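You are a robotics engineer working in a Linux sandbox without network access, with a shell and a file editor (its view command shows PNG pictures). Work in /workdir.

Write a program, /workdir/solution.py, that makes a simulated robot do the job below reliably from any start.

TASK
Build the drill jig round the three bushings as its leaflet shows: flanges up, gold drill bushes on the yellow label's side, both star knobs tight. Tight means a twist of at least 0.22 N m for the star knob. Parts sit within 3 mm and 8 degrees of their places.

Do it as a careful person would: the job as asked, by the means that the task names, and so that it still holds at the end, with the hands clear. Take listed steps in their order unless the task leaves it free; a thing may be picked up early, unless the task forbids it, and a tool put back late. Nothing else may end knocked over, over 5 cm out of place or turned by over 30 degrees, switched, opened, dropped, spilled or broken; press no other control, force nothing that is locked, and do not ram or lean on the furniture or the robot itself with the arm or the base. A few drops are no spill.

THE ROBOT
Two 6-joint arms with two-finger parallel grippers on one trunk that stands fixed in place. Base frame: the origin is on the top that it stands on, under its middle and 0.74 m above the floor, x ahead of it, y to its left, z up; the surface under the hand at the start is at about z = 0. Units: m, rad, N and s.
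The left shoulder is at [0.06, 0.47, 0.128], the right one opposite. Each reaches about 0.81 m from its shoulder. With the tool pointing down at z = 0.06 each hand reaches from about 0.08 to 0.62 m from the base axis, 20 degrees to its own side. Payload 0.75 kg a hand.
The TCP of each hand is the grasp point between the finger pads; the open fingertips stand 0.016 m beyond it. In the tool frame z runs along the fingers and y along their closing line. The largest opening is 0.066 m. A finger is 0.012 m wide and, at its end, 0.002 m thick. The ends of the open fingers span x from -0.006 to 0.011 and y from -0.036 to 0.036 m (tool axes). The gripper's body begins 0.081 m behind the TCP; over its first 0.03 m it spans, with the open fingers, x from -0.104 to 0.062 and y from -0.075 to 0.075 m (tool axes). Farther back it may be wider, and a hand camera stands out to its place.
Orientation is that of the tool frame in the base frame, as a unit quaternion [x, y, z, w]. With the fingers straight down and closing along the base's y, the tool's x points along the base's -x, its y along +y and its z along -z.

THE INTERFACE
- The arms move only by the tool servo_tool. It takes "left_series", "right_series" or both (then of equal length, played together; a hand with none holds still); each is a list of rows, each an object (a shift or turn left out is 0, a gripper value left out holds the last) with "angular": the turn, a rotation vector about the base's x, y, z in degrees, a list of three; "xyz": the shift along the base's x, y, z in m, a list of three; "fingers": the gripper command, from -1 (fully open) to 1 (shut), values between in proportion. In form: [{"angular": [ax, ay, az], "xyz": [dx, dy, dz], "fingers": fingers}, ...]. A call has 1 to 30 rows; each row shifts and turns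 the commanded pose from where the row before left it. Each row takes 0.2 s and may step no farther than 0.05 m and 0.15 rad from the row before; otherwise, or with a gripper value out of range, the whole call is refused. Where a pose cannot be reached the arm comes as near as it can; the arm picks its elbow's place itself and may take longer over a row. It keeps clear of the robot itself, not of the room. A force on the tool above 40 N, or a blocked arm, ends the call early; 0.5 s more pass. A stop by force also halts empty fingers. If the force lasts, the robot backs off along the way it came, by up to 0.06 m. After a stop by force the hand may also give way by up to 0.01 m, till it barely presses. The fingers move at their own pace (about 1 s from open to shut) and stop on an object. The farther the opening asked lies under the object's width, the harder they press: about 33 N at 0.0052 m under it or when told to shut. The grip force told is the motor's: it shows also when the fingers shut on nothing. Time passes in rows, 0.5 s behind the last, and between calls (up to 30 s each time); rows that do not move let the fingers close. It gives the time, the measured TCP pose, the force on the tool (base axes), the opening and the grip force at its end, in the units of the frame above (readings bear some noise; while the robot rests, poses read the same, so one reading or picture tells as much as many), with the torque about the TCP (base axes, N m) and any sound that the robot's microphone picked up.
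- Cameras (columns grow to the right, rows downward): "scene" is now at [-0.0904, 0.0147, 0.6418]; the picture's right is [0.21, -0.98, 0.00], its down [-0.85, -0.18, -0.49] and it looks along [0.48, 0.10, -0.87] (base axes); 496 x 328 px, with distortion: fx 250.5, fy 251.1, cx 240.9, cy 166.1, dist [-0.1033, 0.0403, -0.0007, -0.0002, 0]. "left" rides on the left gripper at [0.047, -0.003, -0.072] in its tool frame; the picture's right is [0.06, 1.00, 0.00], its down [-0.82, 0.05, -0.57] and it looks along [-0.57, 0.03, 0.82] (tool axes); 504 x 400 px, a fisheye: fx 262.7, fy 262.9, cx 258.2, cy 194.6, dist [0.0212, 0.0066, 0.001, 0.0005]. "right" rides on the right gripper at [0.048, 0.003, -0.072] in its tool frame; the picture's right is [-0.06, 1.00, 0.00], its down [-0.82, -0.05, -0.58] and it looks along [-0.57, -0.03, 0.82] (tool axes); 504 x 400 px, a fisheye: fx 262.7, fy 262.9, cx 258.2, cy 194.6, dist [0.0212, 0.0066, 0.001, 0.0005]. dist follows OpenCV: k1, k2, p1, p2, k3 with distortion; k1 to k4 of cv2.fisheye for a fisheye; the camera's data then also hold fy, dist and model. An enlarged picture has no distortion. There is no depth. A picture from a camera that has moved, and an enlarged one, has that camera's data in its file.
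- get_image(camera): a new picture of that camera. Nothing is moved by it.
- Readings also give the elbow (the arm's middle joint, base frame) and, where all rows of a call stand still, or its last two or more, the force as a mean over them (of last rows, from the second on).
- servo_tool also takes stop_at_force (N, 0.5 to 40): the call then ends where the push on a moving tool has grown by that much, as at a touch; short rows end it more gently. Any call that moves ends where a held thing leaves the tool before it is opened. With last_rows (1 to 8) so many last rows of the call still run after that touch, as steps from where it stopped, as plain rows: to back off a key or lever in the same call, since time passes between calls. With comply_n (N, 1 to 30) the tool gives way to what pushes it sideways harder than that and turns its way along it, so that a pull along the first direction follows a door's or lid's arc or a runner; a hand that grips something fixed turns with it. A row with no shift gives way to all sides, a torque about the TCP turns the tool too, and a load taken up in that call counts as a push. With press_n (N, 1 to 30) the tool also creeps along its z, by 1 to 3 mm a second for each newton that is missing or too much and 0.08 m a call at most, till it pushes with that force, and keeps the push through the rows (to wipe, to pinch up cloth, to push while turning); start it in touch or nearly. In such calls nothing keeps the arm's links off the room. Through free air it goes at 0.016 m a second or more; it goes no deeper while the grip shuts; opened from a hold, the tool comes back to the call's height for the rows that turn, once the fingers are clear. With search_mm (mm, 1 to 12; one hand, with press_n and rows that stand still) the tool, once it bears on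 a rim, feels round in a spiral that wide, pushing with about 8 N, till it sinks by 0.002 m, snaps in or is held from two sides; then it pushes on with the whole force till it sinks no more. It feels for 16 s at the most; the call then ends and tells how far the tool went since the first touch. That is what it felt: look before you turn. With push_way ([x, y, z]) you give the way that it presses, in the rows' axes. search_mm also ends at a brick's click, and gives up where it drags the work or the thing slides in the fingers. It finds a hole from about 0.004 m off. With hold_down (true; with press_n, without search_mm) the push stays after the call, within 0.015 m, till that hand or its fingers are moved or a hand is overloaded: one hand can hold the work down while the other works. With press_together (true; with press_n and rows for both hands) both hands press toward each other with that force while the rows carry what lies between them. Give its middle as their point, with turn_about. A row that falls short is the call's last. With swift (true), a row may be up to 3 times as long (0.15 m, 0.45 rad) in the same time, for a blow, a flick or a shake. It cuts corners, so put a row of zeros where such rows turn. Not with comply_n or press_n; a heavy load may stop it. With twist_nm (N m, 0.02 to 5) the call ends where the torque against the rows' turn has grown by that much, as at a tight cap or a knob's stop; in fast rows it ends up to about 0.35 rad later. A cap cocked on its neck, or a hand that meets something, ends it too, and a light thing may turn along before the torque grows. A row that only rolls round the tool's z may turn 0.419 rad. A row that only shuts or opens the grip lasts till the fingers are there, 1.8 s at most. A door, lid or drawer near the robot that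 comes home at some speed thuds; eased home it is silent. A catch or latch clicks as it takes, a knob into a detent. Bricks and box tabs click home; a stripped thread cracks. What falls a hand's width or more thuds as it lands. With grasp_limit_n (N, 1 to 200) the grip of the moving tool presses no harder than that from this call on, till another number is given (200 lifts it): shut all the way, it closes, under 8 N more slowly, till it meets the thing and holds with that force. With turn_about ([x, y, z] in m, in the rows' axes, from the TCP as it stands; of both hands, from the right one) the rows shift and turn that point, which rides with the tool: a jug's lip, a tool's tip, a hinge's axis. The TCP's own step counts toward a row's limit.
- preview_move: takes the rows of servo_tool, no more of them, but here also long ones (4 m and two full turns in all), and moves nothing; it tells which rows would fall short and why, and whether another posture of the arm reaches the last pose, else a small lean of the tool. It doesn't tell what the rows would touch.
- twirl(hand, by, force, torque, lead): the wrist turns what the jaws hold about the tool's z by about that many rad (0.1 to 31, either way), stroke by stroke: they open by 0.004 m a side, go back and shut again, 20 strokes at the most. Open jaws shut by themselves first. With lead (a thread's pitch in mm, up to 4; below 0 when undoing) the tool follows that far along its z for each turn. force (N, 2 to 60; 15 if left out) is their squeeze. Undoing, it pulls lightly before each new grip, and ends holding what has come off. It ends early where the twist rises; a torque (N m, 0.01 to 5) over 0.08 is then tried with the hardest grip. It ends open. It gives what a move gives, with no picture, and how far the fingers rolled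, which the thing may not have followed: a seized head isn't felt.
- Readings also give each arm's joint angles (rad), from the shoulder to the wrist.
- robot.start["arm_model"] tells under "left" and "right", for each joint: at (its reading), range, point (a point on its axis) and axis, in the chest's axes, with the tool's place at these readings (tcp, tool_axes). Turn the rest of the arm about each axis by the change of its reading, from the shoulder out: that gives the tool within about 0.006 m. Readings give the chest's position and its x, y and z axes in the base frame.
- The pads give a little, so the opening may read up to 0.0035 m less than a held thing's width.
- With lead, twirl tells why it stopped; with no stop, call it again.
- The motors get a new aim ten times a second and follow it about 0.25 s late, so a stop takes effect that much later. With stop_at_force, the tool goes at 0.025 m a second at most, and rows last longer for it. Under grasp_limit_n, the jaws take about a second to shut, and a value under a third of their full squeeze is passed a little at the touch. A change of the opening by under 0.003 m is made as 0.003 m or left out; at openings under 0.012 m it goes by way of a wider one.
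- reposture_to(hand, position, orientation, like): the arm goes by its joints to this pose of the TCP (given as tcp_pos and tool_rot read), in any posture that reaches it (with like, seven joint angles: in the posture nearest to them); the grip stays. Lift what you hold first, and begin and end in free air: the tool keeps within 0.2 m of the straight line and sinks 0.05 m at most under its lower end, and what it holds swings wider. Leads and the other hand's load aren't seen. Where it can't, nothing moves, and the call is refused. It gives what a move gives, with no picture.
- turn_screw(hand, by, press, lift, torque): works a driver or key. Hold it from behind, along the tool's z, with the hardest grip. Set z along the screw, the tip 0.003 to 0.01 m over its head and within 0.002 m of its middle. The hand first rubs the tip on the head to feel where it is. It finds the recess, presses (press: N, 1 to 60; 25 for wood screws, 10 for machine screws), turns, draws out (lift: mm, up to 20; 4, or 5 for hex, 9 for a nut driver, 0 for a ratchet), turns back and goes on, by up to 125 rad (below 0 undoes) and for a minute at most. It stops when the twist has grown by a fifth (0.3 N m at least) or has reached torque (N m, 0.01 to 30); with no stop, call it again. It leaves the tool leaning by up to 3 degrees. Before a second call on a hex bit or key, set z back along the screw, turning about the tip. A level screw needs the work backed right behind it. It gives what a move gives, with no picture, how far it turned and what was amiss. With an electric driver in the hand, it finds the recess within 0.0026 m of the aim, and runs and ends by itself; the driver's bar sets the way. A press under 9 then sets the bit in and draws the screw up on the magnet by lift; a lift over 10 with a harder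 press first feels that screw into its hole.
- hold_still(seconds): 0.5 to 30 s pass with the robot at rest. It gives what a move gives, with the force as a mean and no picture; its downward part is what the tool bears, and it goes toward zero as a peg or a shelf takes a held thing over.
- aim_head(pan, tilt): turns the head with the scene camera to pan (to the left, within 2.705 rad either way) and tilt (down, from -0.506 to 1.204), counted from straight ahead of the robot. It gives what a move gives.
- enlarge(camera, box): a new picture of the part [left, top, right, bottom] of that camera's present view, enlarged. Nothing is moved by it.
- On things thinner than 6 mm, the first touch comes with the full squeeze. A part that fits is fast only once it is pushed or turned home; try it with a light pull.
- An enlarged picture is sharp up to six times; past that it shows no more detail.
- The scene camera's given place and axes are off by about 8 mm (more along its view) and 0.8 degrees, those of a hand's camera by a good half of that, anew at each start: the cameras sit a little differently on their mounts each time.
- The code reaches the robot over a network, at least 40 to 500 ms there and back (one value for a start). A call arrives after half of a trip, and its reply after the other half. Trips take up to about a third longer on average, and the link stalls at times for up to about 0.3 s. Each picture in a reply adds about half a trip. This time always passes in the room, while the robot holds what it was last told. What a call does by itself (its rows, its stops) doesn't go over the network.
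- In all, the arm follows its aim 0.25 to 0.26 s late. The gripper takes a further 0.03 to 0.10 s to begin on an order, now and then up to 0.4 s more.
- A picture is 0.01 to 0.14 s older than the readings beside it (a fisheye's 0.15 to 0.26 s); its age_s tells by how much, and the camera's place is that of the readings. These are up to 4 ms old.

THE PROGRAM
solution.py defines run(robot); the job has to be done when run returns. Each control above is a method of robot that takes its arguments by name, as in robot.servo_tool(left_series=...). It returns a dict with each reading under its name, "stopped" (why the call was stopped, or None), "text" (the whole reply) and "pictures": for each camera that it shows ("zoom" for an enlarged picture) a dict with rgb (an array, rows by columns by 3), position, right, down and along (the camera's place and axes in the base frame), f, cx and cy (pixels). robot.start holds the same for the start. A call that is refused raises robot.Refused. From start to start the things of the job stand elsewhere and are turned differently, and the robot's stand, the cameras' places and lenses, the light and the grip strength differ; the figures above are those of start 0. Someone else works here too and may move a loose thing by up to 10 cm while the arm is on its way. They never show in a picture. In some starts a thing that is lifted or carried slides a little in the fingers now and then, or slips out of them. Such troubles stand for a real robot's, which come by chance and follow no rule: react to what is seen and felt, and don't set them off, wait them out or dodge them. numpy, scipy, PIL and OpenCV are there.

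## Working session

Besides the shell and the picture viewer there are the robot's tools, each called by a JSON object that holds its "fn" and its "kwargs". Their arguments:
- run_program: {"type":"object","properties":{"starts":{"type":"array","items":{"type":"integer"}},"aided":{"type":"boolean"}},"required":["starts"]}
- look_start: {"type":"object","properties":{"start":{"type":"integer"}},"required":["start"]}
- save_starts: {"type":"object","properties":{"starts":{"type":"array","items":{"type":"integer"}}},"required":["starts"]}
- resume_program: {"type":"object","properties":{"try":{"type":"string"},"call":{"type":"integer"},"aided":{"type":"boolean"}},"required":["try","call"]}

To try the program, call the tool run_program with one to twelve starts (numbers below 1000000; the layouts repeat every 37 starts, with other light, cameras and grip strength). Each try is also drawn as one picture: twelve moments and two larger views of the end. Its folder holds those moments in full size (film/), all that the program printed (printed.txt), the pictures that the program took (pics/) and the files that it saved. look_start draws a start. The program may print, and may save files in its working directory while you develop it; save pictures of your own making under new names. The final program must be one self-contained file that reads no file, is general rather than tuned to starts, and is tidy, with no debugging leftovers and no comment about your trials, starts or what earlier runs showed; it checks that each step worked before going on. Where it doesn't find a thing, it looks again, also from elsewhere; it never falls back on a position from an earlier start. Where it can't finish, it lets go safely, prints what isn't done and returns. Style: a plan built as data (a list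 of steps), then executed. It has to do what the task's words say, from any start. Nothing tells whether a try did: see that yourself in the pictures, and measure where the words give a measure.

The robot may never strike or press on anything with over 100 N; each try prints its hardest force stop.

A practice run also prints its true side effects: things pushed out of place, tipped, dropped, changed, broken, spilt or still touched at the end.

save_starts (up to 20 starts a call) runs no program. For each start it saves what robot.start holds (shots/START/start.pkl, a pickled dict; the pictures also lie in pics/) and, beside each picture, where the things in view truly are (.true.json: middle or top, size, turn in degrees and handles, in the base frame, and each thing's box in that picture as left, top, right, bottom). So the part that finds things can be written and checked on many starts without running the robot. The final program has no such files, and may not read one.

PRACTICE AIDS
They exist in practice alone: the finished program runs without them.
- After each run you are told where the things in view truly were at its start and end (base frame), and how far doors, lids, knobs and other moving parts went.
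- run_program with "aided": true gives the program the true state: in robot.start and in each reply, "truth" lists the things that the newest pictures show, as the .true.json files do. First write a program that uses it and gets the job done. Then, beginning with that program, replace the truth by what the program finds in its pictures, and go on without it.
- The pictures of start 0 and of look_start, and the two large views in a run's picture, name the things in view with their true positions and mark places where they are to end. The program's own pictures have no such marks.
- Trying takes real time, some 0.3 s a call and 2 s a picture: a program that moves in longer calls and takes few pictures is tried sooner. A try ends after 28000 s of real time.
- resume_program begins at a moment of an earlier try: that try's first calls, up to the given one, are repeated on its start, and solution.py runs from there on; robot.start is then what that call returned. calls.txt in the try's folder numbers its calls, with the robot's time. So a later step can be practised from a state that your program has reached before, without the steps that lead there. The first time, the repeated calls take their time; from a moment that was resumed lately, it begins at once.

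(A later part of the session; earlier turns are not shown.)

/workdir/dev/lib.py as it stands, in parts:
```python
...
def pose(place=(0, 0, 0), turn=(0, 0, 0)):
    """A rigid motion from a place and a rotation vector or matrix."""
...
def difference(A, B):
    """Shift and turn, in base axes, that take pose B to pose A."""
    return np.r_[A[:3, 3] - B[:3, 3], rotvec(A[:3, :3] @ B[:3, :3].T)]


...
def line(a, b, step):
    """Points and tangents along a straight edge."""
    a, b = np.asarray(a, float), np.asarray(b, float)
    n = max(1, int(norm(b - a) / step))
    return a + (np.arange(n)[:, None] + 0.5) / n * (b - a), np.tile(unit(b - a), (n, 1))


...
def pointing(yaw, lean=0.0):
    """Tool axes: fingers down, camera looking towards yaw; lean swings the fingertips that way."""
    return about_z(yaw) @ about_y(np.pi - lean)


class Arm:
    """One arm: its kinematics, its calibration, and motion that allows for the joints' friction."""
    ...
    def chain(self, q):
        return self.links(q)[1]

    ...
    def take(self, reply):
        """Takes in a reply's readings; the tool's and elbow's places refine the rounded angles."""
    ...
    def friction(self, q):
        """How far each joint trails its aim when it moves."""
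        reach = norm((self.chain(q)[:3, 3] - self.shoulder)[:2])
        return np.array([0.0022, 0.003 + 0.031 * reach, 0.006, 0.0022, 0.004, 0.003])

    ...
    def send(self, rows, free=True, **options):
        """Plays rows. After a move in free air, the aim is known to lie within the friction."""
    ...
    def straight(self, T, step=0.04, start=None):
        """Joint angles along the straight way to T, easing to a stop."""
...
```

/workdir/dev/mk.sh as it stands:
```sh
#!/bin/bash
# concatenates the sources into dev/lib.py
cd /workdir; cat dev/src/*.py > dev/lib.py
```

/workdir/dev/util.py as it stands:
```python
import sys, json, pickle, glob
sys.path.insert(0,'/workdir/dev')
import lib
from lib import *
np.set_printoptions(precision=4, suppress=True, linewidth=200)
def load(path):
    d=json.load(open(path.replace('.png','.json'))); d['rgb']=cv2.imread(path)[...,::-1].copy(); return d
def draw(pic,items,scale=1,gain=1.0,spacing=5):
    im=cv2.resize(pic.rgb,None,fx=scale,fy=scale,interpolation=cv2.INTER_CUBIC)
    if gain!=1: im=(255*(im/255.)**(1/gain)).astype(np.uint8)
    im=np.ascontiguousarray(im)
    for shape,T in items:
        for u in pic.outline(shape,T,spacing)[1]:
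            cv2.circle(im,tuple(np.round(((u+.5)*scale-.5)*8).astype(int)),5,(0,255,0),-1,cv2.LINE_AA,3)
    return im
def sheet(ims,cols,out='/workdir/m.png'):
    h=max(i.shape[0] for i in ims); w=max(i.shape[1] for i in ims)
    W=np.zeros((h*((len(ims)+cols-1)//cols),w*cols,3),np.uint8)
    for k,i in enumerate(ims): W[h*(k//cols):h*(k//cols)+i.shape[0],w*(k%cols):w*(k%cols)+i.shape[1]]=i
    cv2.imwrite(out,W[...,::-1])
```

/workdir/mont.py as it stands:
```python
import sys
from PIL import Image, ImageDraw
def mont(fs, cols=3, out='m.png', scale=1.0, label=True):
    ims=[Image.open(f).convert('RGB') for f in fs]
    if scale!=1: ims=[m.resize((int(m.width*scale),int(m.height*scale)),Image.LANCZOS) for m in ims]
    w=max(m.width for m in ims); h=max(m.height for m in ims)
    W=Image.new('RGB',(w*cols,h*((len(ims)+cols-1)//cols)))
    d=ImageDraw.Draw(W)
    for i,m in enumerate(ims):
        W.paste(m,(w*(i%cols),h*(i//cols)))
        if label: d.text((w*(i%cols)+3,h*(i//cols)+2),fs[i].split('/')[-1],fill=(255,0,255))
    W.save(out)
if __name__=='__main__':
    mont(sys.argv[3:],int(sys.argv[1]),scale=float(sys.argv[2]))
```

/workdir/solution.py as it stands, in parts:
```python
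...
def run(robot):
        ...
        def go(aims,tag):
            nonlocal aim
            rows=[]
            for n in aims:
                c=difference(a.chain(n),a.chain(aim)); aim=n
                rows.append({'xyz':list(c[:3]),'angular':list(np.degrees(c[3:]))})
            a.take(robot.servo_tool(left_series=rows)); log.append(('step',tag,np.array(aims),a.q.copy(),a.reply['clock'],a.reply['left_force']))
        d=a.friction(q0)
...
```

```bash
cd /workdir; ls runs/009_start9/pics | grep png | tr '\n' ' '; python3 mont.py 3 1.0 $(ls runs/009_start9/pics/*_zoom.png | head -6); cp m.png m1.png;  python3 mont.py 4 0.85 $(ls runs/009_start9/pics/*_zoom.png | tail -5) $(ls runs/009_start9/pics/*_left.png | tail -7); cd dev; python3 - <<'E'
from util import *
L=pickle.load(open('/workdir/runs/009_start9/log.pkl','rb'))
np.set_printoptions(precision=1,suppress=True,linewidth=220)
n=0
for l in L:
    if l[0]=='sync': q0=l[2]; prev=q0; print('sync',l[1]); n=0
    if l[0]=='step':
        n+=1
        if n<34: print(l[1].ljust(5),len(l[2]),'aim-prev',(l[2][-1]-prev)*1e3,'moved',(l[3]-prev)*1e3,'aim-q',(l[2][-1]-l[3])*1e3)
        prev=l[3]
E
```

```text
000_left.png 000_right.png 000_scene.png 004_scene.png 006_left.png 007_zoom.png 008_zoom.png 009_zoom.png 010_zoom.png 011_zoom.png 012_zoom.png 016_left.png 018_left.png 020_left.png 023_left.png 025_left.png 027_left.png 032_zoom.png 036_zoom.png 040_zoom.png 043_zoom.png 047_zoom.png sync stopped in row 2 (left hand): the force on the tool changed by as much as was asked; the commanded pose now lies on the row's line, as far along as the tool got
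pulse 3 aim-prev [-7.  14.8  7.8  6.6 -6.4 -5.6] moved [ -7.1  -0.8  15.3   8.3 -16.7  -8.6] aim-q [ 0.1 15.6 -7.6 -1.7 10.3  3.1]
hold  3 aim-prev [ 0.1 15.6 -7.6 -1.7 10.3  3.1] moved [-0.2  0.4  0.2  0.2  0.6 -0.1] aim-q [ 0.3 15.2 -7.8 -1.9  9.8  3.2]
relax 1 aim-prev [0. 0. 0. 0. 0. 0.] moved [-2.3  0.2  1.7  5.4 -4.9 -3.5] aim-q [ 2.3 -0.2 -1.7 -5.4  4.9  3.5]
pulse 1 aim-prev [ -3.6 -14.4  -9.7  -3.3   5.6  -9.1] moved [ -6.1  -3.6   1.3   1.8  -2.9 -15.2] aim-q [  2.5 -10.8 -11.   -5.1   8.6   6. ]
relax 1 aim-prev [0. 0. 0. 0. 0. 0.] moved [-3.1 -1.6  6.3  3.9 -9.3 -4.4] aim-q [ 3.1  1.6 -6.3 -3.9  9.3  4.4]
pulse 3 aim-prev [  6.   15.9 -11.7  -2.2   6.1   5.8] moved [ 0.6  0.   1.2  0.5 -6.6  0.2] aim-q [  5.4  15.9 -12.9  -2.7  12.7   5.6]
relax 1 aim-prev [0. 0. 0. 0. 0. 0.] moved [-4.2 -0.7  3.5  4.9 -3.8 -6. ] aim-q [ 4.2  0.7 -3.5 -4.9  3.8  6. ]
pulse 1 aim-prev [  2.4  13.4 -10.3  -7.    5.3   7.3] moved [-3.5  0.2  1.   0.7 -3.6 -4.3] aim-q [  5.9  13.2 -11.3  -7.7   8.9  11.7]
relax 1 aim-prev [0. 0. 0. 0. 0. 0.] moved [-5.   0.3  2.9  4.9 -4.9 -6.5] aim-q [ 5.  -0.3 -2.9 -4.9  4.9  6.5]
pulse 3 aim-prev [  6.7 -14.   -6.7  -3.6   7.1   7.5] moved [-0.4 -5.5  1.   1.  -0.2 -0.2] aim-q [ 7.1 -8.4 -7.7 -4.6  7.3  7.7]
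relax 1 aim-prev [0. 0. 0. 0. 0. 0.] moved [-0.4  0.3  5.8  1.3 -9.  -0.4] aim-q [ 0.4 -0.3 -5.8 -1.3  9.   0.4]
pulse 1 aim-prev [  7.2 -13.7 -10.   -3.    7.8   3.5] moved [-0.2 -6.3  4.4  4.8 -2.3 -1.5] aim-q [  7.4  -7.4 -14.5  -7.8  10.    5.1]
hold  3 aim-prev [  7.4  -7.4 -14.5  -7.8  10.    5.1] moved [ 0.6 -0.2 -0.6 -1.   0.7 -2.6] aim-q [  6.8  -7.2 -13.9  -6.8   9.3   7.7]
relax 1 aim-prev [0. 0. 0. 0. 0. 0.] moved [ -2.   -0.1   9.5   1.8 -11.5  -2.8] aim-q [ 2.   0.1 -9.5 -1.8 11.5  2.8]
pulse 3 aim-prev [ 2.2 13.9 -7.4 -2.9  7.5  5.3] moved [-2.1  0.2  2.1  2.2 -2.5 -1.3] aim-q [ 4.2 13.7 -9.6 -5.1 10.   6.6]
relax 1 aim-prev [0. 0. 0. 0. 0. 0.] moved [-4.7 -0.6  3.8  4.4 -4.5 -7.3] aim-q [ 4.7  0.6 -3.8 -4.4  4.5  7.3]
pulse 1 aim-prev [ 8.1 10.3 -6.3 -2.2  5.3  7.1] moved [ 0.6 -0.1  1.2 -0.2 -6.9  1.2] aim-q [ 7.5 10.4 -7.5 -2.  12.2  5.8]
relax 1 aim-prev [0. 0. 0. 0. 0. 0.] moved [-2.1 -0.4  7.5  1.9 -8.4 -3.4] aim-q [ 2.1  0.4 -7.5 -1.9  8.4  3.4]
pulse 3 aim-prev [ 3.9 12.7 -7.5 -3.   5.2  4.7] moved [-1.5  0.5  0.9  1.4 -2.7 -2.4] aim-q [ 5.4 12.2 -8.4 -4.5  7.9  7.1]
relax 1 aim-prev [0. 0. 0. 0. 0. 0.] moved [-5.3  0.1  3.   5.5 -3.7 -7.7] aim-q [ 5.3 -0.1 -3.  -5.5  3.7  7.7]
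pulse 1 aim-prev [ 6.  16.2 -4.9 -5.1  4.7  2.8] moved [-0.6 -0.9  4.9  1.1 -5.4 -2.5] aim-q [ 6.6 17.1 -9.8 -6.2 10.2  5.3]
relax 1 aim-prev [0. 0. 0. 0. 0. 0.] moved [-5.2  0.5  3.3  5.5 -3.1 -7.8] aim-q [ 5.2 -0.5 -3.3 -5.5  3.1  7.8]
pulse 3 aim-prev [  7.3  11.3 -10.9  -3.1   6.1   4. ] moved [ 0.2  0.1  1.2  0.2 -4.5  1. ] aim-q [  7.1  11.2 -12.2  -3.3  10.6   3. ]
hold  3 aim-prev [  7.1  11.2 -12.2  -3.3  10.6   3. ] moved [-0.1  0.   0.5 -0.1 -0.1 -0.1] aim-q [  7.2  11.2 -12.7  -3.2  10.7   3. ]
relax 1 aim-prev [0. 0. 0. 0. 0. 0.] moved [-5.1 -0.3  1.5  6.5 -0.9 -7.9] aim-q [ 5.1  0.3 -1.5 -6.5  0.9  7.9]
pulse 1 aim-prev [ 2.9 17.2 -8.2 -4.   8.2  4.5] moved [-2.5 -0.3  2.4  2.9 -3.  -3.1] aim-q [  5.4  17.6 -10.6  -6.9  11.2   7.6]
relax 1 aim-prev [0. 0. 0. 0. 0. 0.] moved [-4.2 -0.2  0.7  4.8 -0.7 -7.1] aim-q [ 4.2  0.2 -0.7 -4.8  0.7  7.1]
pulse 3 aim-prev [ 7.4 13.4 -7.3 -7.7  5.5  6.9] moved [-1.1  0.   2.9  0.1 -5.3  0.3] aim-q [  8.5  13.4 -10.2  -7.9  10.8   6.7]
relax 1 aim-prev [0. 0. 0. 0. 0. 0.] moved [-5.7 -0.6  4.8  5.6 -3.5 -9.1] aim-q [ 5.7  0.6 -4.8 -5.6  3.5  9.1]
pulse 1 aim-prev [ 3.  14.2 -8.8 -4.   8.7  5.8] moved [-3.2  0.2  1.6  1.8 -0.9 -3.4] aim-q [  6.3  14.  -10.4  -5.8   9.6   9.2]
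relax 1 aim-prev [0. 0. 0. 0. 0. 0.] moved [-4.3  0.4  2.1  5.4 -0.8 -6.3] aim-q [ 4.3 -0.4 -2.1 -5.4  0.8  6.3]
pulse 3 aim-prev [  6.6  12.2 -10.1  -1.7   4.5   6.1] moved [-0.9 -0.4  1.   1.4 -4.2 -0.7] aim-q [  7.5  12.6 -11.1  -3.1   8.7   6.8]
relax 1 aim-prev [0. 0. 0. 0. 0. 0.] moved [-4.7 -0.3  2.1  5.2 -1.1 -8.5] aim-q [ 4.7  0.3 -2.1 -5.2  1.1  8.5]
sync stopped in row 7 (left hand): the force on the tool changed by as much as was asked; the commanded pose now lies on the row's line, as far along as the tool got
pulse 3 aim-prev [-6.  24.7  5.1  6.7 -5.7 -6.7] moved [-2.  21.7 -0.6  7.9  1.9  0.1] aim-q [-4.   3.   5.7 -1.2 -7.5 -6.8]
hold  3 aim-prev [-4.   3.   5.7 -1.2 -7.5 -6.8] moved [-0.1  0.1 -0.1 -0.  -0.1 -0.1] aim-q [-3.9  3.   5.8 -1.1 -7.4 -6.8]
relax 1 aim-prev [0. 0. 0. 0. 0. 0.] moved [ 0.2  1.2 -6.2 -0.5 10.2  0.1] aim-q [ -0.2  -1.2   6.2   0.5 -10.2  -0.1]
pulse 1 aim-prev [ -2.2 -20.5   8.    7.5  -8.6   3.2] moved [ -0.1   0.7 -18.4   4.   12.7  -0.3] aim-q [ -2.1 -21.1  26.4   3.6 -21.3   3.6]
relax 1 aim-prev [0. 0. 0. 0. 0. 0.] moved [  0.    3.8 -14.1   0.6  14.9   1.2] aim-q [ -0.   -3.8  14.1  -0.6 -14.9  -1.2]
pulse 3 aim-prev [  7.3 -20.4   8.5  -3.8  -8.4  -5.6] moved [  4.5   2.3 -28.1  -0.3  17.8  -0.8] aim-q [  2.8 -22.6  36.6  -3.5 -26.3  -4.8]
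relax 1 aim-prev [0. 0. 0. 0. 0. 0.] moved [  2.7  14.1 -35.5  -2.1  24.   -2.6] aim-q [ -2.7 -14.1  35.5   2.1 -24.    2.6]
pulse 1 aim-prev [ -7.7 -17.3   6.5  -5.2  -6.9   7.2] moved [ -2.6  -0.1 -29.3  -6.6  17.3   7.4] aim-q [ -5.1 -17.2  35.8   1.4 -24.2  -0.2]
relax 1 aim-prev [0. 0. 0. 0. 0. 0.] moved [ -1.6   5.3 -15.5   3.7  11.6   1.2] aim-q [  1.6  -5.3  15.5  -3.7 -11.6  -1.2]
pulse 3 aim-prev [  1.4 -15.4   7.7   2.6  -7.2   4.9] moved [ 0.3  4.  -9.4  0.7  7.1  0.5] aim-q [  1.1 -19.3  17.1   1.9 -14.4   4.4]
relax 1 aim-prev [0. 0. 0. 0. 0. 0.] moved [ -0.   17.6 -40.9   1.2  25.8   0.1] aim-q [  0.  -17.6  40.9  -1.2 -25.8  -0.1]
pulse 1 aim-prev [ -2.2 -23.4   9.2   5.9  -7.    7.5] moved [  0.3  22.  -81.8   1.5  46.6   8.9] aim-q [ -2.5 -45.4  91.    4.4 -53.6  -1.4]
hold  3 aim-prev [ -2.5 -45.4  91.    4.4 -53.6  -1.4] moved [-0.1 -0.5 10.   0.3 -5.9 -0. ] aim-q [ -2.4 -44.9  81.1   4.1 -47.7  -1.3]
relax 1 aim-prev [0. 0. 0. 0. 0. 0.] moved [ -0.3  20.1 -47.2   1.5  28.7   1.3] aim-q [  0.3 -20.1  47.2  -1.5 -28.7  -1.3]
pulse 3 aim-prev [  3.6 -21.4   8.5  -6.7  -8.9  -4.4] moved [  1.7  11.5 -34.8  -3.7  19.1   0. ] aim-q [  1.9 -32.8  43.3  -3.  -27.9  -4.5]
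relax 1 aim-prev [0. 0. 0. 0. 0. 0.] moved [ 0.1 -0.1 -0.2  0.  -0.2  0.1] aim-q [-0.1  0.1  0.2 -0.   0.2 -0.1]
pulse 1 aim-prev [ -4.5 -18.4   6.1  -3.6  -6.1  -3. ] moved [ -0.2   6.7 -21.   -5.    8.6  -1.3] aim-q [ -4.3 -25.1  27.1   1.3 -14.7  -1.7]
relax 1 aim-prev [0. 0. 0. 0. 0. 0.] moved [  0.5 -11.6  59.2  -0.1 -33.6  -2.1] aim-q [ -0.5  11.6 -59.2   0.1  33.6   2.1]
pulse 3 aim-prev [  4.1 -17.   11.4   3.7  -6.5  -5.7] moved [  4.7  -7.1  35.5   1.7 -20.1  -7.7] aim-q [ -0.6  -9.9 -24.2   2.   13.5   1.9]
relax 1 aim-prev [0. 0. 0. 0. 0. 0.] moved [ 1.4 -0.2 10.4 -0.9 -8.8 -3.4] aim-q [ -1.4   0.2 -10.4   0.9   8.8   3.4]
pulse 1 aim-prev [  6.9 -23.6  10.3   4.6  -7.7   5.9] moved [  6.7  -8.8  28.6   4.5 -19.2   1.2] aim-q [  0.2 -14.8 -18.3   0.1  11.4   4.7]
relax 1 aim-prev [0. 0. 0. 0. 0. 0.] moved [ 0.5 -9.1  2.1 -0.4 -3.4  1.1] aim-q [-0.5  9.1 -2.1  0.4  3.4 -1.1]
pulse 3 aim-prev [ -7.9 -13.8   6.1   7.7  -7.3  -7.8] moved [-2.6 -1.1  4.9  5.  -9.5 -8.9] aim-q [ -5.3 -12.7   1.2   2.7   2.2   1.1]
hold  3 aim-prev [ -5.3 -12.7   1.2   2.7   2.2   1.1] moved [-0.1 -0.3 -0.1 -0.   0.3 -0.1] aim-q [ -5.2 -12.4   1.3   2.7   1.9   1.1]
relax 1 aim-prev [0. 0. 0. 0. 0. 0.] moved [-0.2 -0.4  6.6 -0.  -5.3  0.9] aim-q [ 0.2  0.4 -6.6  0.   5.3 -0.9]
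pulse 1 aim-prev [  6.4 -13.1   6.3  -7.4  -7.3  -5.7] moved [  5.5  -3.2  28.9  -5.  -21.1  -2.6] aim-q [  1.   -9.8 -22.6  -2.4  13.8  -3.1]
relax 1 aim-prev [0. 0. 0. 0. 0. 0.] moved [ -0.2  -2.5  44.7   0.1 -23.8  -4.9] aim-q [  0.2   2.5 -44.7  -0.1  23.8   4.9]
pulse 3 aim-prev [ -7.2 -19.9   8.    5.6  -5.7   6.8] moved [ -2.9 -19.5  48.8   3.6 -28.    3.3] aim-q [ -4.3  -0.4 -40.9   2.   22.3   3.6]
relax 1 aim-prev [0. 0. 0. 0. 0. 0.] moved [ -0.4  -0.1  27.6   0.2 -16.3  -0.3] aim-q [  0.4   0.1 -27.6  -0.2  16.3   0.3]
pulse 1 aim-prev [ -3.8 -20.7   9.8   6.7  -7.8   4. ] moved [  0.7  -8.   28.7   2.3 -17.    0.6] aim-q [ -4.5 -12.7 -18.9   4.4   9.2   3.5]
relax 1 aim-prev [0. 0. 0. 0. 0. 0.] moved [-0.4 -2.2  9.5  1.2 -6.3 -0.1] aim-q [ 0.4  2.2 -9.5 -1.2  6.3  0.1]
pulse 3 aim-prev [ -1.8 -26.6   7.6  -4.8  -8.    4.2] moved [  0.3  -9.3  16.7  -0.6 -10.7   0. ] aim-q [ -2.2 -17.3  -9.1  -4.2   2.6   4.2]
relax 1 aim-prev [0. 0. 0. 0. 0. 0.] moved [-0.5 -1.4 13.  -1.  -7.3 -0.5] aim-q [  0.5   1.4 -13.    1.    7.3   0.5]
```

View /workdir/m1.png

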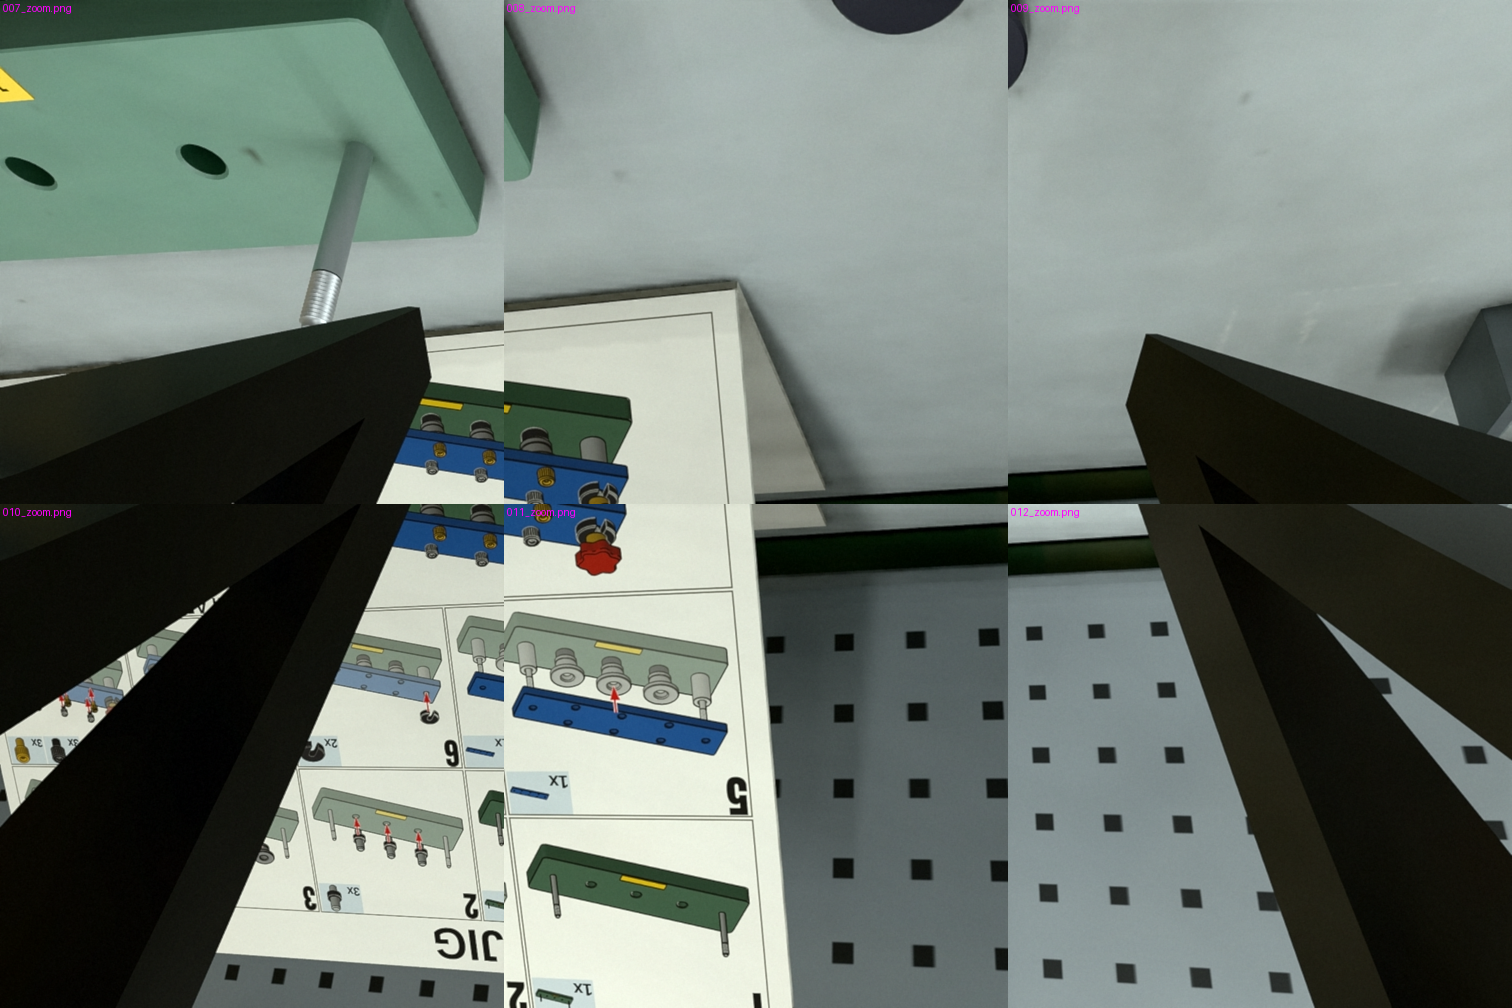

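View /workdir/m.png

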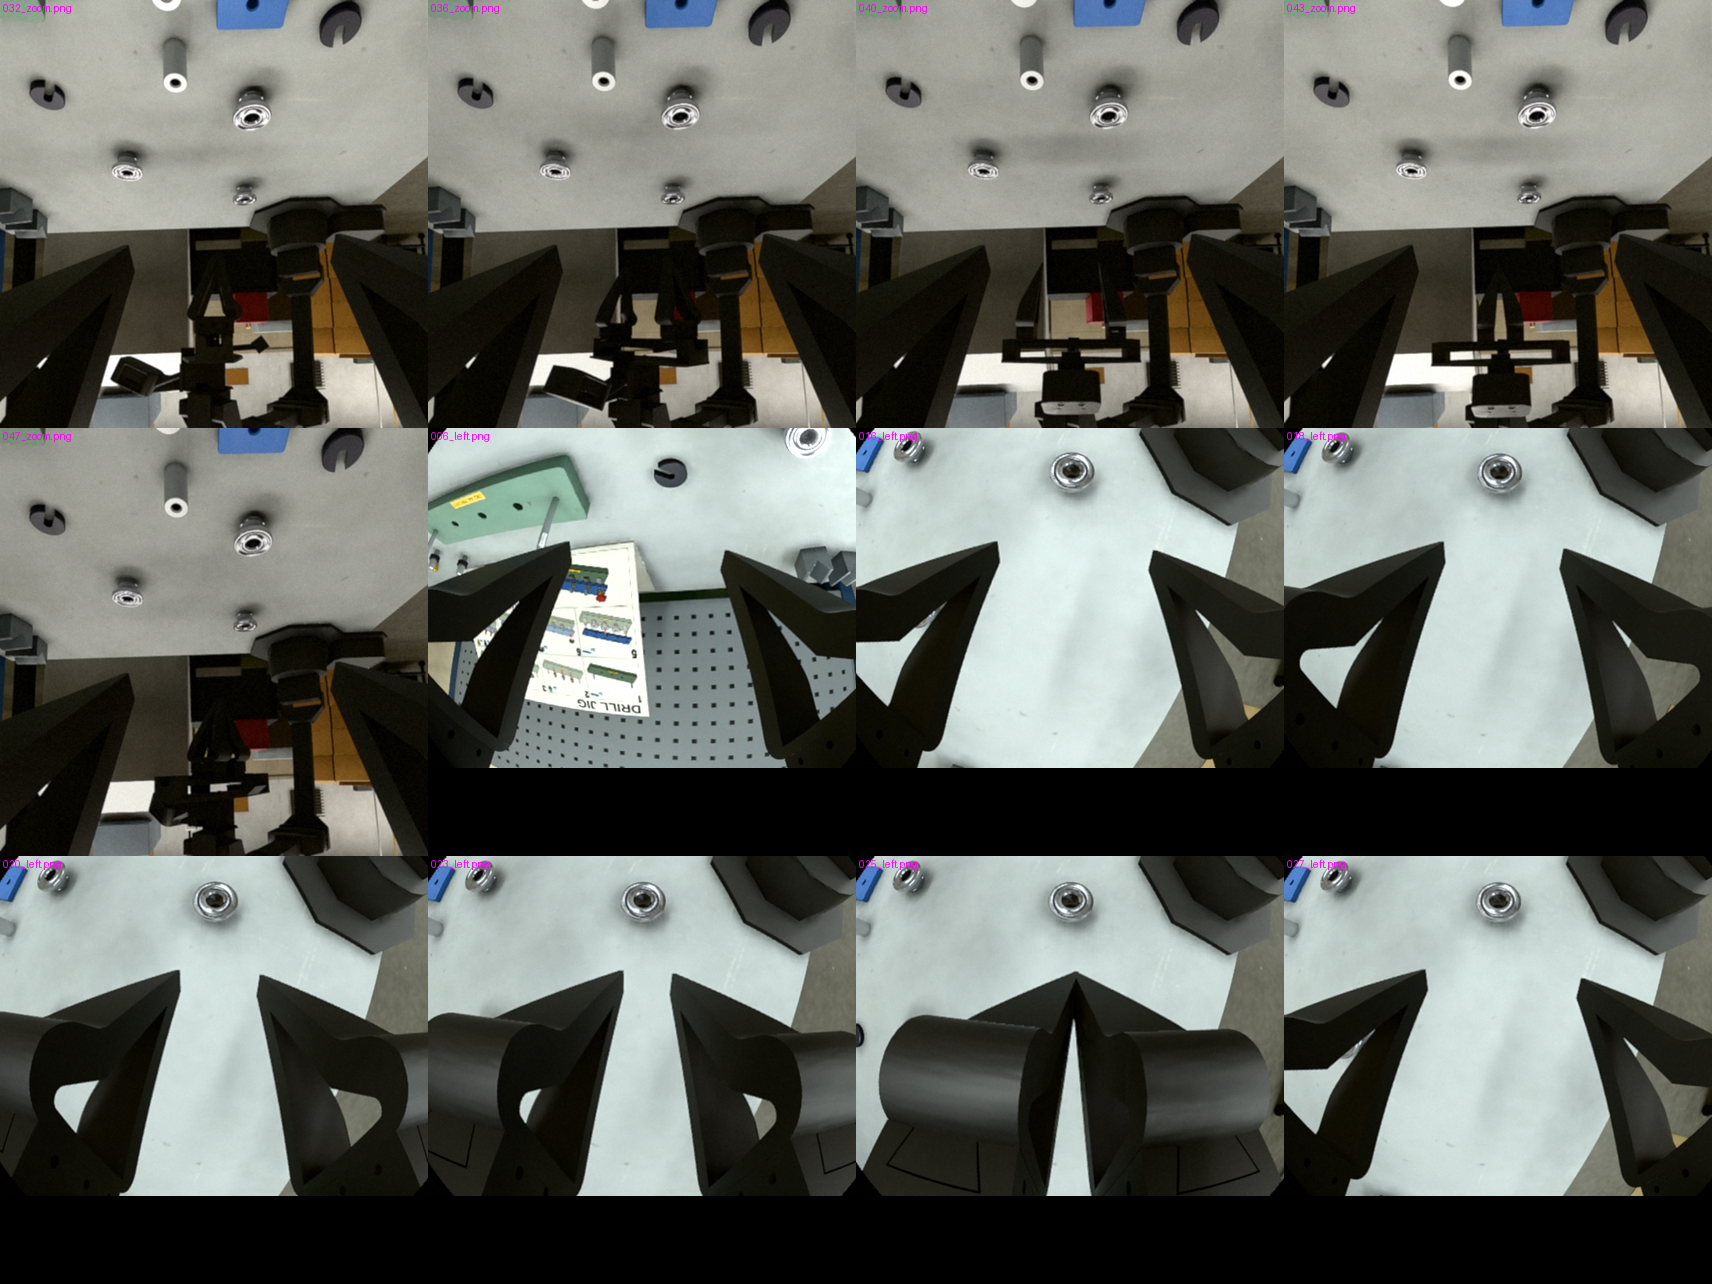

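```bash
cd /workdir; cat > dev/t1.py <<'E'


def run(robot):
    import pickle
    np.set_printoptions(precision=2, suppress=True, linewidth=200)
    rng=np.random.default_rng(1); log=[]; out=open('log.txt','w')
    A={h:Arm(robot,h) for h in('left','right')}
    for h,a in A.items():
        a.send(a.rows(a.straight(pose((0.33,-a.sign*0.47,0.26),pointing(0)))))
    a=A['left']
    print(robot.preview_move(left_series=[{'xyz':[0,0,0]}])['text'],file=out)
    print(robot.preview_move(left_series=[{'xyz':[1,0,0]}])['text'],file=out)
    for r_,b_ in ((0.33,-0.5),(0.52,-0.9)):
        T=pose(a.shoulder*[1,1,0]+[r_*np.cos(b_),r_*np.sin(b_),0.13],pointing(b_+0.3,0))
        a.send(a.rows(a.straight(T)))
        aim=a.q.copy(); T=a.chain(aim); t0=a.reply['clock']
        a.take(robot.reposture_to(hand='left',position=list(T[:3,3]),orientation=list(Rotation.from_matrix(T[:3,:3]).as_quat()),like=list(np.insert(aim,2,0))))
        print(a.reply['text'][:300],a.reply['clock']-t0,(a.q-aim)*1e3,file=out)
        q0=a.q.copy(); log.append(('sync',None,q0))
        def go(aims,tag):
            nonlocal aim
            rows=[]
            for n in aims:
                c=difference(a.chain(n),a.chain(aim)); aim=n
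                rows.append({'xyz':list(c[:3]),'angular':list(np.degrees(c[3:]))})
            a.take(robot.servo_tool(left_series=rows)); log.append(('step',tag,np.array(aims),a.q.copy(),a.reply['clock'],a.reply['left_force']))
        d=a.friction(q0)
        for k in range(60):
            sg=rng.choice([-1,1],6); amp=rng.uniform(0,1,6)*0.006+d*rng.uniform(0.6,1.1,6)
            base=a.q.copy()
            sg=np.where(np.abs(base-q0)>0.015,-np.sign(base-q0),sg)
            n=base+sg*amp
            go([n]*(1 if k%2 else 3),'pulse')
            if k%5==0: go([n]*3,'hold')
            go([a.q.copy()],'relax')
        a.aim=aim
    pickle.dump(log,open('log.pkl','wb')); out.close()
E
bash dev/mk.sh; cat dev/lib.py dev/t1.py > solution.py
```

```text
(no output)
```

{"fn": "run_program", "kwargs": {"starts": [9,3]}}

```text
start 9: the program ran to its end; ended at 245 s after 272 calls; force stops 0; side effects: none; picture: runs/010_start9/film.png
truly, at the start (base frame, m): jig base middle [0.407, -0.148, 0.045], turned -97.0 degrees; locating spigot middle [0.164, -0.178, 0.022], turned 15.0 degrees; undrilled bushing middle [0.383, 0.212, 0.013], turned 112.0 degrees; gold drill bush middle [0.49, -0.463, 0.011], turned 133.0 degrees; black drill bush middle [0.279, -0.141, 0.011], turned 89.0 degrees; locating spigot middle [0.498, -0.335, 0.022], turned -41.0 degrees; undrilled bushing middle [0.212, 0.105, 0.013], turned 36.0 degrees; gold drill bush middle [0.139, -0.354, 0.011], turned 56.0 degrees; black drill bush middle [0.364, -0.489, 0.011], turned 84.0 degrees; locating spigot middle [0.453, -0.391, 0.022], turned -29.0 degrees; undrilled bushing middle [0.197, 0.319, 0.013], turned 13.0 degrees; gold drill bush middle [0.375, -0.537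, 0.011], turned -35.0 degrees; black drill bush middle [0.166, -0.235, 0.007], turned 80.0 degrees; bush plate middle [0.225, -0.12, 0.006], turned -90.0 degrees; spacer pillar middle [0.289, -0.032, 0.018], turned -7.0 degrees; slotted washer middle [0.145, 0.02, 0.005], turned -164.0 degrees
truly, at the end (base frame, m): jig base middle [0.407, -0.148, 0.045], turned -97.0 degrees; locating spigot middle [0.164, -0.178, 0.022], turned 15.0 degrees; undrilled bushing middle [0.383, 0.212, 0.013], turned 112.0 degrees; gold drill bush middle [0.49, -0.463, 0.011], turned 133.0 degrees; black drill bush middle [0.279, -0.141, 0.011], turned 89.0 degrees; locating spigot middle [0.498, -0.335, 0.022], turned -41.0 degrees; undrilled bushing middle [0.212, 0.105, 0.013], turned 36.0 degrees; gold drill bush middle [0.139, -0.354, 0.011], turned 56.0 degrees; black drill bush middle [0.364, -0.489, 0.011], turned 84.0 degrees; locating spigot middle [0.453, -0.391, 0.022], turned -29.0 degrees; undrilled bushing middle [0.197, 0.319, 0.013], turned 13.0 degrees; gold drill bush middle [0.375, -0.537, 0.011], turned -35.0 degrees; black drill bush middle [0.166, -0.235, 0.007], turned 80.0 degrees; bush plate middle [0.225, -0.12, 0.006], turned -90.0 degrees; spacer pillar middle [0.289, -0.032, 0.018], turned -7.0 degrees; slotted washer middle [0.145, 0.02, 0.005], turned -164.0 degrees

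start 3: the program ran to its end; ended at 252 s after 272 calls; force stops 0; side effects: none; picture: runs/010_start3/film.png
truly, at the start (base frame, m): jig base middle [0.285, 0.08, 0.045], turned -90.0 degrees; locating spigot middle [0.446, -0.217, 0.022], turned 118.0 degrees; undrilled bushing middle [0.202, 0.385, 0.013], turned 127.0 degrees; gold drill bush middle [0.112, -0.017, 0.011], turned -91.0 degrees; black drill bush middle [0.179, 0.0, 0.011], turned -18.0 degrees; locating spigot middle [0.426, 0.037, 0.022], turned 66.0 degrees; undrilled bushing middle [0.285, 0.341, 0.013], turned -127.0 degrees; gold drill bush middle [0.243, -0.087, 0.011], turned -34.0 degrees; black drill bush middle [0.139, -0.132, 0.011], turned 18.0 degrees; locating spigot middle [0.211, -0.334, 0.022], turned 44.0 degrees; undrilled bushing middle [0.211, 0.464, 0.013], turned -17.0 degrees; gold drill bush middle [0.161, 0.063, 0.023], turned 169.0 degrees; black drill bush middle [0.152, -0.223, 0.011], turned -149.0 degrees; bush plate middle [0.166, 0.179, 0.006], turned -105.0 degrees; spacer pillar middle [0.4, 0.309, 0.018], turned -161.0 degrees; slotted washer middle [0.378, 0.245, 0.005], turned 176.0 degrees
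truly, at the end (base frame, m): jig base middle [0.285, 0.08, 0.045], turned -90.0 degrees; locating spigot middle [0.446, -0.217, 0.022], turned 118.0 degrees; undrilled bushing middle [0.202, 0.385, 0.013], turned 127.0 degrees; gold drill bush middle [0.112, -0.017, 0.011], turned -91.0 degrees; black drill bush middle [0.179, 0.0, 0.011], turned -18.0 degrees; locating spigot middle [0.426, 0.037, 0.022], turned 66.0 degrees; undrilled bushing middle [0.285, 0.341, 0.013], turned -127.0 degrees; gold drill bush middle [0.243, -0.087, 0.011], turned -34.0 degrees; black drill bush middle [0.139, -0.132, 0.011], turned 18.0 degrees; locating spigot middle [0.211, -0.334, 0.022], turned 44.0 degrees; undrilled bushing middle [0.211, 0.464, 0.013], turned -17.0 degrees; gold drill bush middle [0.161, 0.063, 0.023], turned 169.0 degrees; black drill bush middle [0.152, -0.223, 0.011], turned -149.0 degrees; bush plate middle [0.166, 0.179, 0.006], turned -105.0 degrees; spacer pillar middle [0.4, 0.309, 0.018], turned -161.0 degrees; slotted washer middle [0.378, 0.245, 0.005], turned 176.0 degrees
```

```bash
cd /workdir/dev; cut -c1-400 ../runs/010_start9/log.txt | head -30; python3 - <<'E'
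from util import *
import matplotlib; matplotlib.use('Agg'); import matplotlib.pyplot as plt
fig,ax=plt.subplots(4,6,figsize=(18,11))
row=-1
for s in (9,3):
  L=pickle.load(open('/workdir/runs/010_start%d/log.pkl'%s,'rb'))
  for l in L:
    if l[0]=='sync': prev=l[2]; row+=1
    if l[0]=='step':
        c={'pulse':'r' if len(l[2])==1 else 'b','hold':'g','relax':'k'}[l[1]]
        for j in range(6): ax[row,j].plot((l[2][-1]-prev)[j]*1e3,(l[3]-prev)[j]*1e3,c+'.')
        prev=l[3]
for a in ax.flat: a.grid()
plt.tight_layout(); plt.savefig('/workdir/m.png',dpi=90)
E
```

```text
every row is in reach
left hand would fall short: row 1 (row 1: the arm is stretched; short by 0.759 m and 0.0 rad; no clear posture reaches the last pose from here)
clock: 5.6
left_tcp_pos: [0.3468, 0.3115, 0.1303]
left_tool_rot: [0.097, 0.995, 0.002, 0.001]
left_force: [-0.3, 0.0, 0.3]
left_ft_torque: [-0.03, -0.02, 0.01]
left_width: 0.066
left_finger_force: 0.0
left_joint angles: [0.508, -0.049, 0.0, 1.96, -0.005, 1.23, 0.314]
left_elbow: [0.0989, 0.4478, 0.4 0.7999999999999998 [ 0.66  0.11  0.34 -1.46 -1.03  1.57]
clock: 127.2
left_tcp_pos: [0.3829, 0.0652, 0.1115]
left_tool_rot: [0.296, 0.955, 0.011, -0.018]
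left_force: [1.4, -1.3, 1.3]
left_ft_torque: [-0.04, -0.01, 0.0]
left_width: 0.066
left_finger_force: 0.0
left_joint angles: [0.897, 0.641, 0.0, 1.004, 0.002, 1.539, 0.295]
left_elbow: [0.2019, 0.293, 0. 0.7999999999999972 [ 0.17  6.14 -1.    0.86  1.49 -0.94]Traceback (most recent call last):
  File "<stdin>", line 2, in <module>
ModuleNotFoundError: No module named 'matplotlib'
```

View /workdir/m.png

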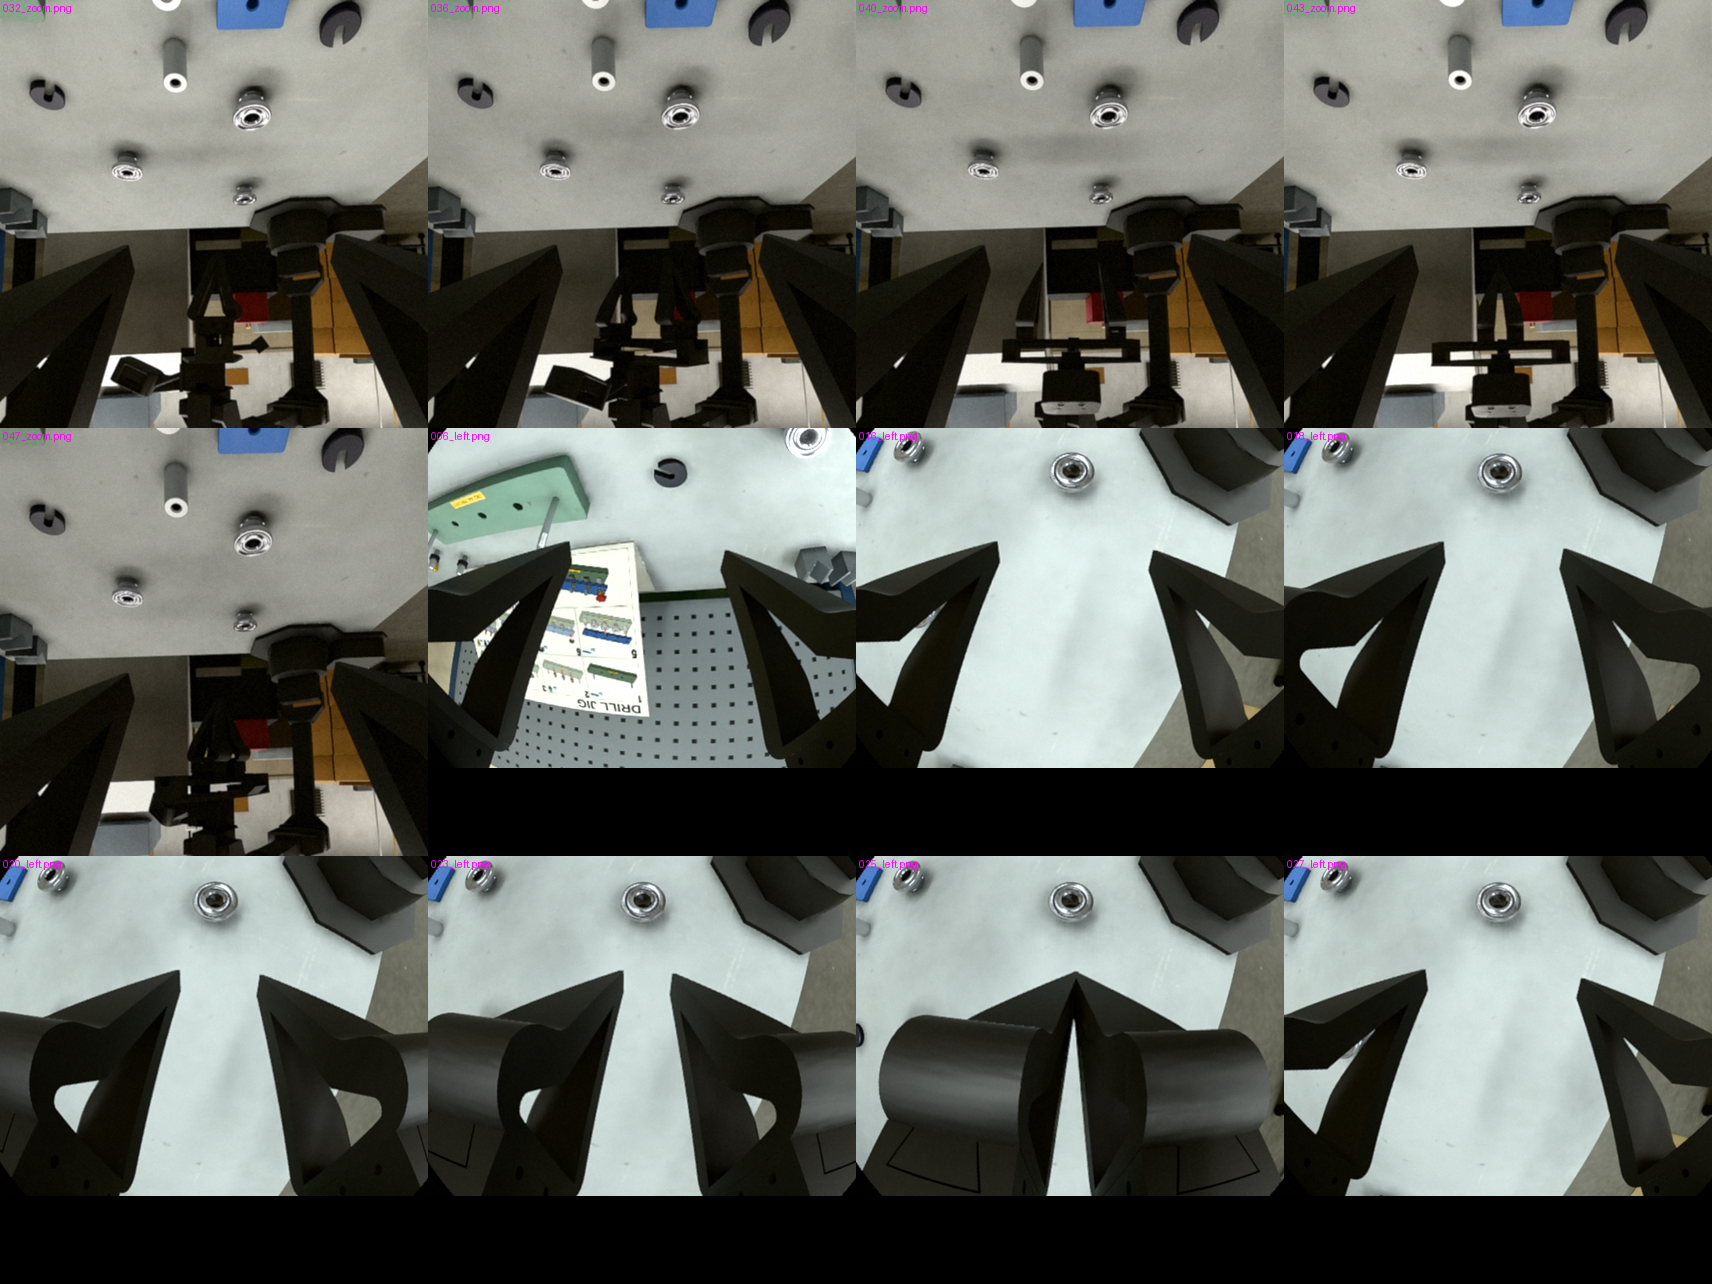

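```bash
cd /workdir/dev; cat >> util.py <<'E'
def scatter(sets,xr,yr,size=(250,220),title=''):
    im=np.full((size[1],size[0],3),255,np.uint8)
    f=lambda x,y:(int((x-xr[0])/(xr[1]-xr[0])*(size[0]-1)),int((yr[1]-y)/(yr[1]-yr[0])*(size[1]-1)))
    for rg,ax in((xr,0),(yr,1)):
        st=min([s for s in(.01,.02,.05,.1,.2,.5,1,2,5,10,20,50,100) if (rg[1]-rg[0])/s<=14])
        for v in np.arange(np.ceil(rg[0]/st),rg[1]/st)*st:
            a,b=(f(v,yr[0]),f(v,yr[1])) if ax==0 else (f(xr[0],v),f(xr[1],v))
            cv2.line(im,a,b,(120,120,120) if abs(v)<1e-9 else (225,225,225))
        title+=' d%g'%st
    for (x,y),c in sets:
        for p in zip(np.atleast_1d(x),np.atleast_1d(y)): cv2.circle(im,f(*p),2,c,-1)
    cv2.putText(im,title,(3,12),0,0.4,(0,0,0)); cv2.rectangle(im,(0,0),(size[0]-1,size[1]-1),(0,0,0)); return im
E
cat > v2.py <<'E'
from util import *
ims=[]
for s in (9,3):
  L=pickle.load(open('/workdir/runs/010_start%d/log.pkl'%s,'rb')); D=[]
  for l in L:
    if l[0]=='sync': prev=l[2]; D.append([])
    if l[0]=='step':
        c={'pulse':(255,0,0) if len(l[2])==1 else (0,0,255),'hold':(0,180,0),'relax':(0,0,0)}[l[1]]
        D[-1].append(((l[2][-1]-prev)*1e3,(l[3]-prev)*1e3,c)); prev=l[3]
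  for d in D:
    for j in range(6): 
        r=30 if j==1 else 14
        ims.append(scatter([((a[j],b[j]),c) for a,b,c in d],(-r,r),(-12,12),title='J%d'%(j+1)))
sheet(ims,6)
E
python3 v2.py
```

```text
(no output)
```

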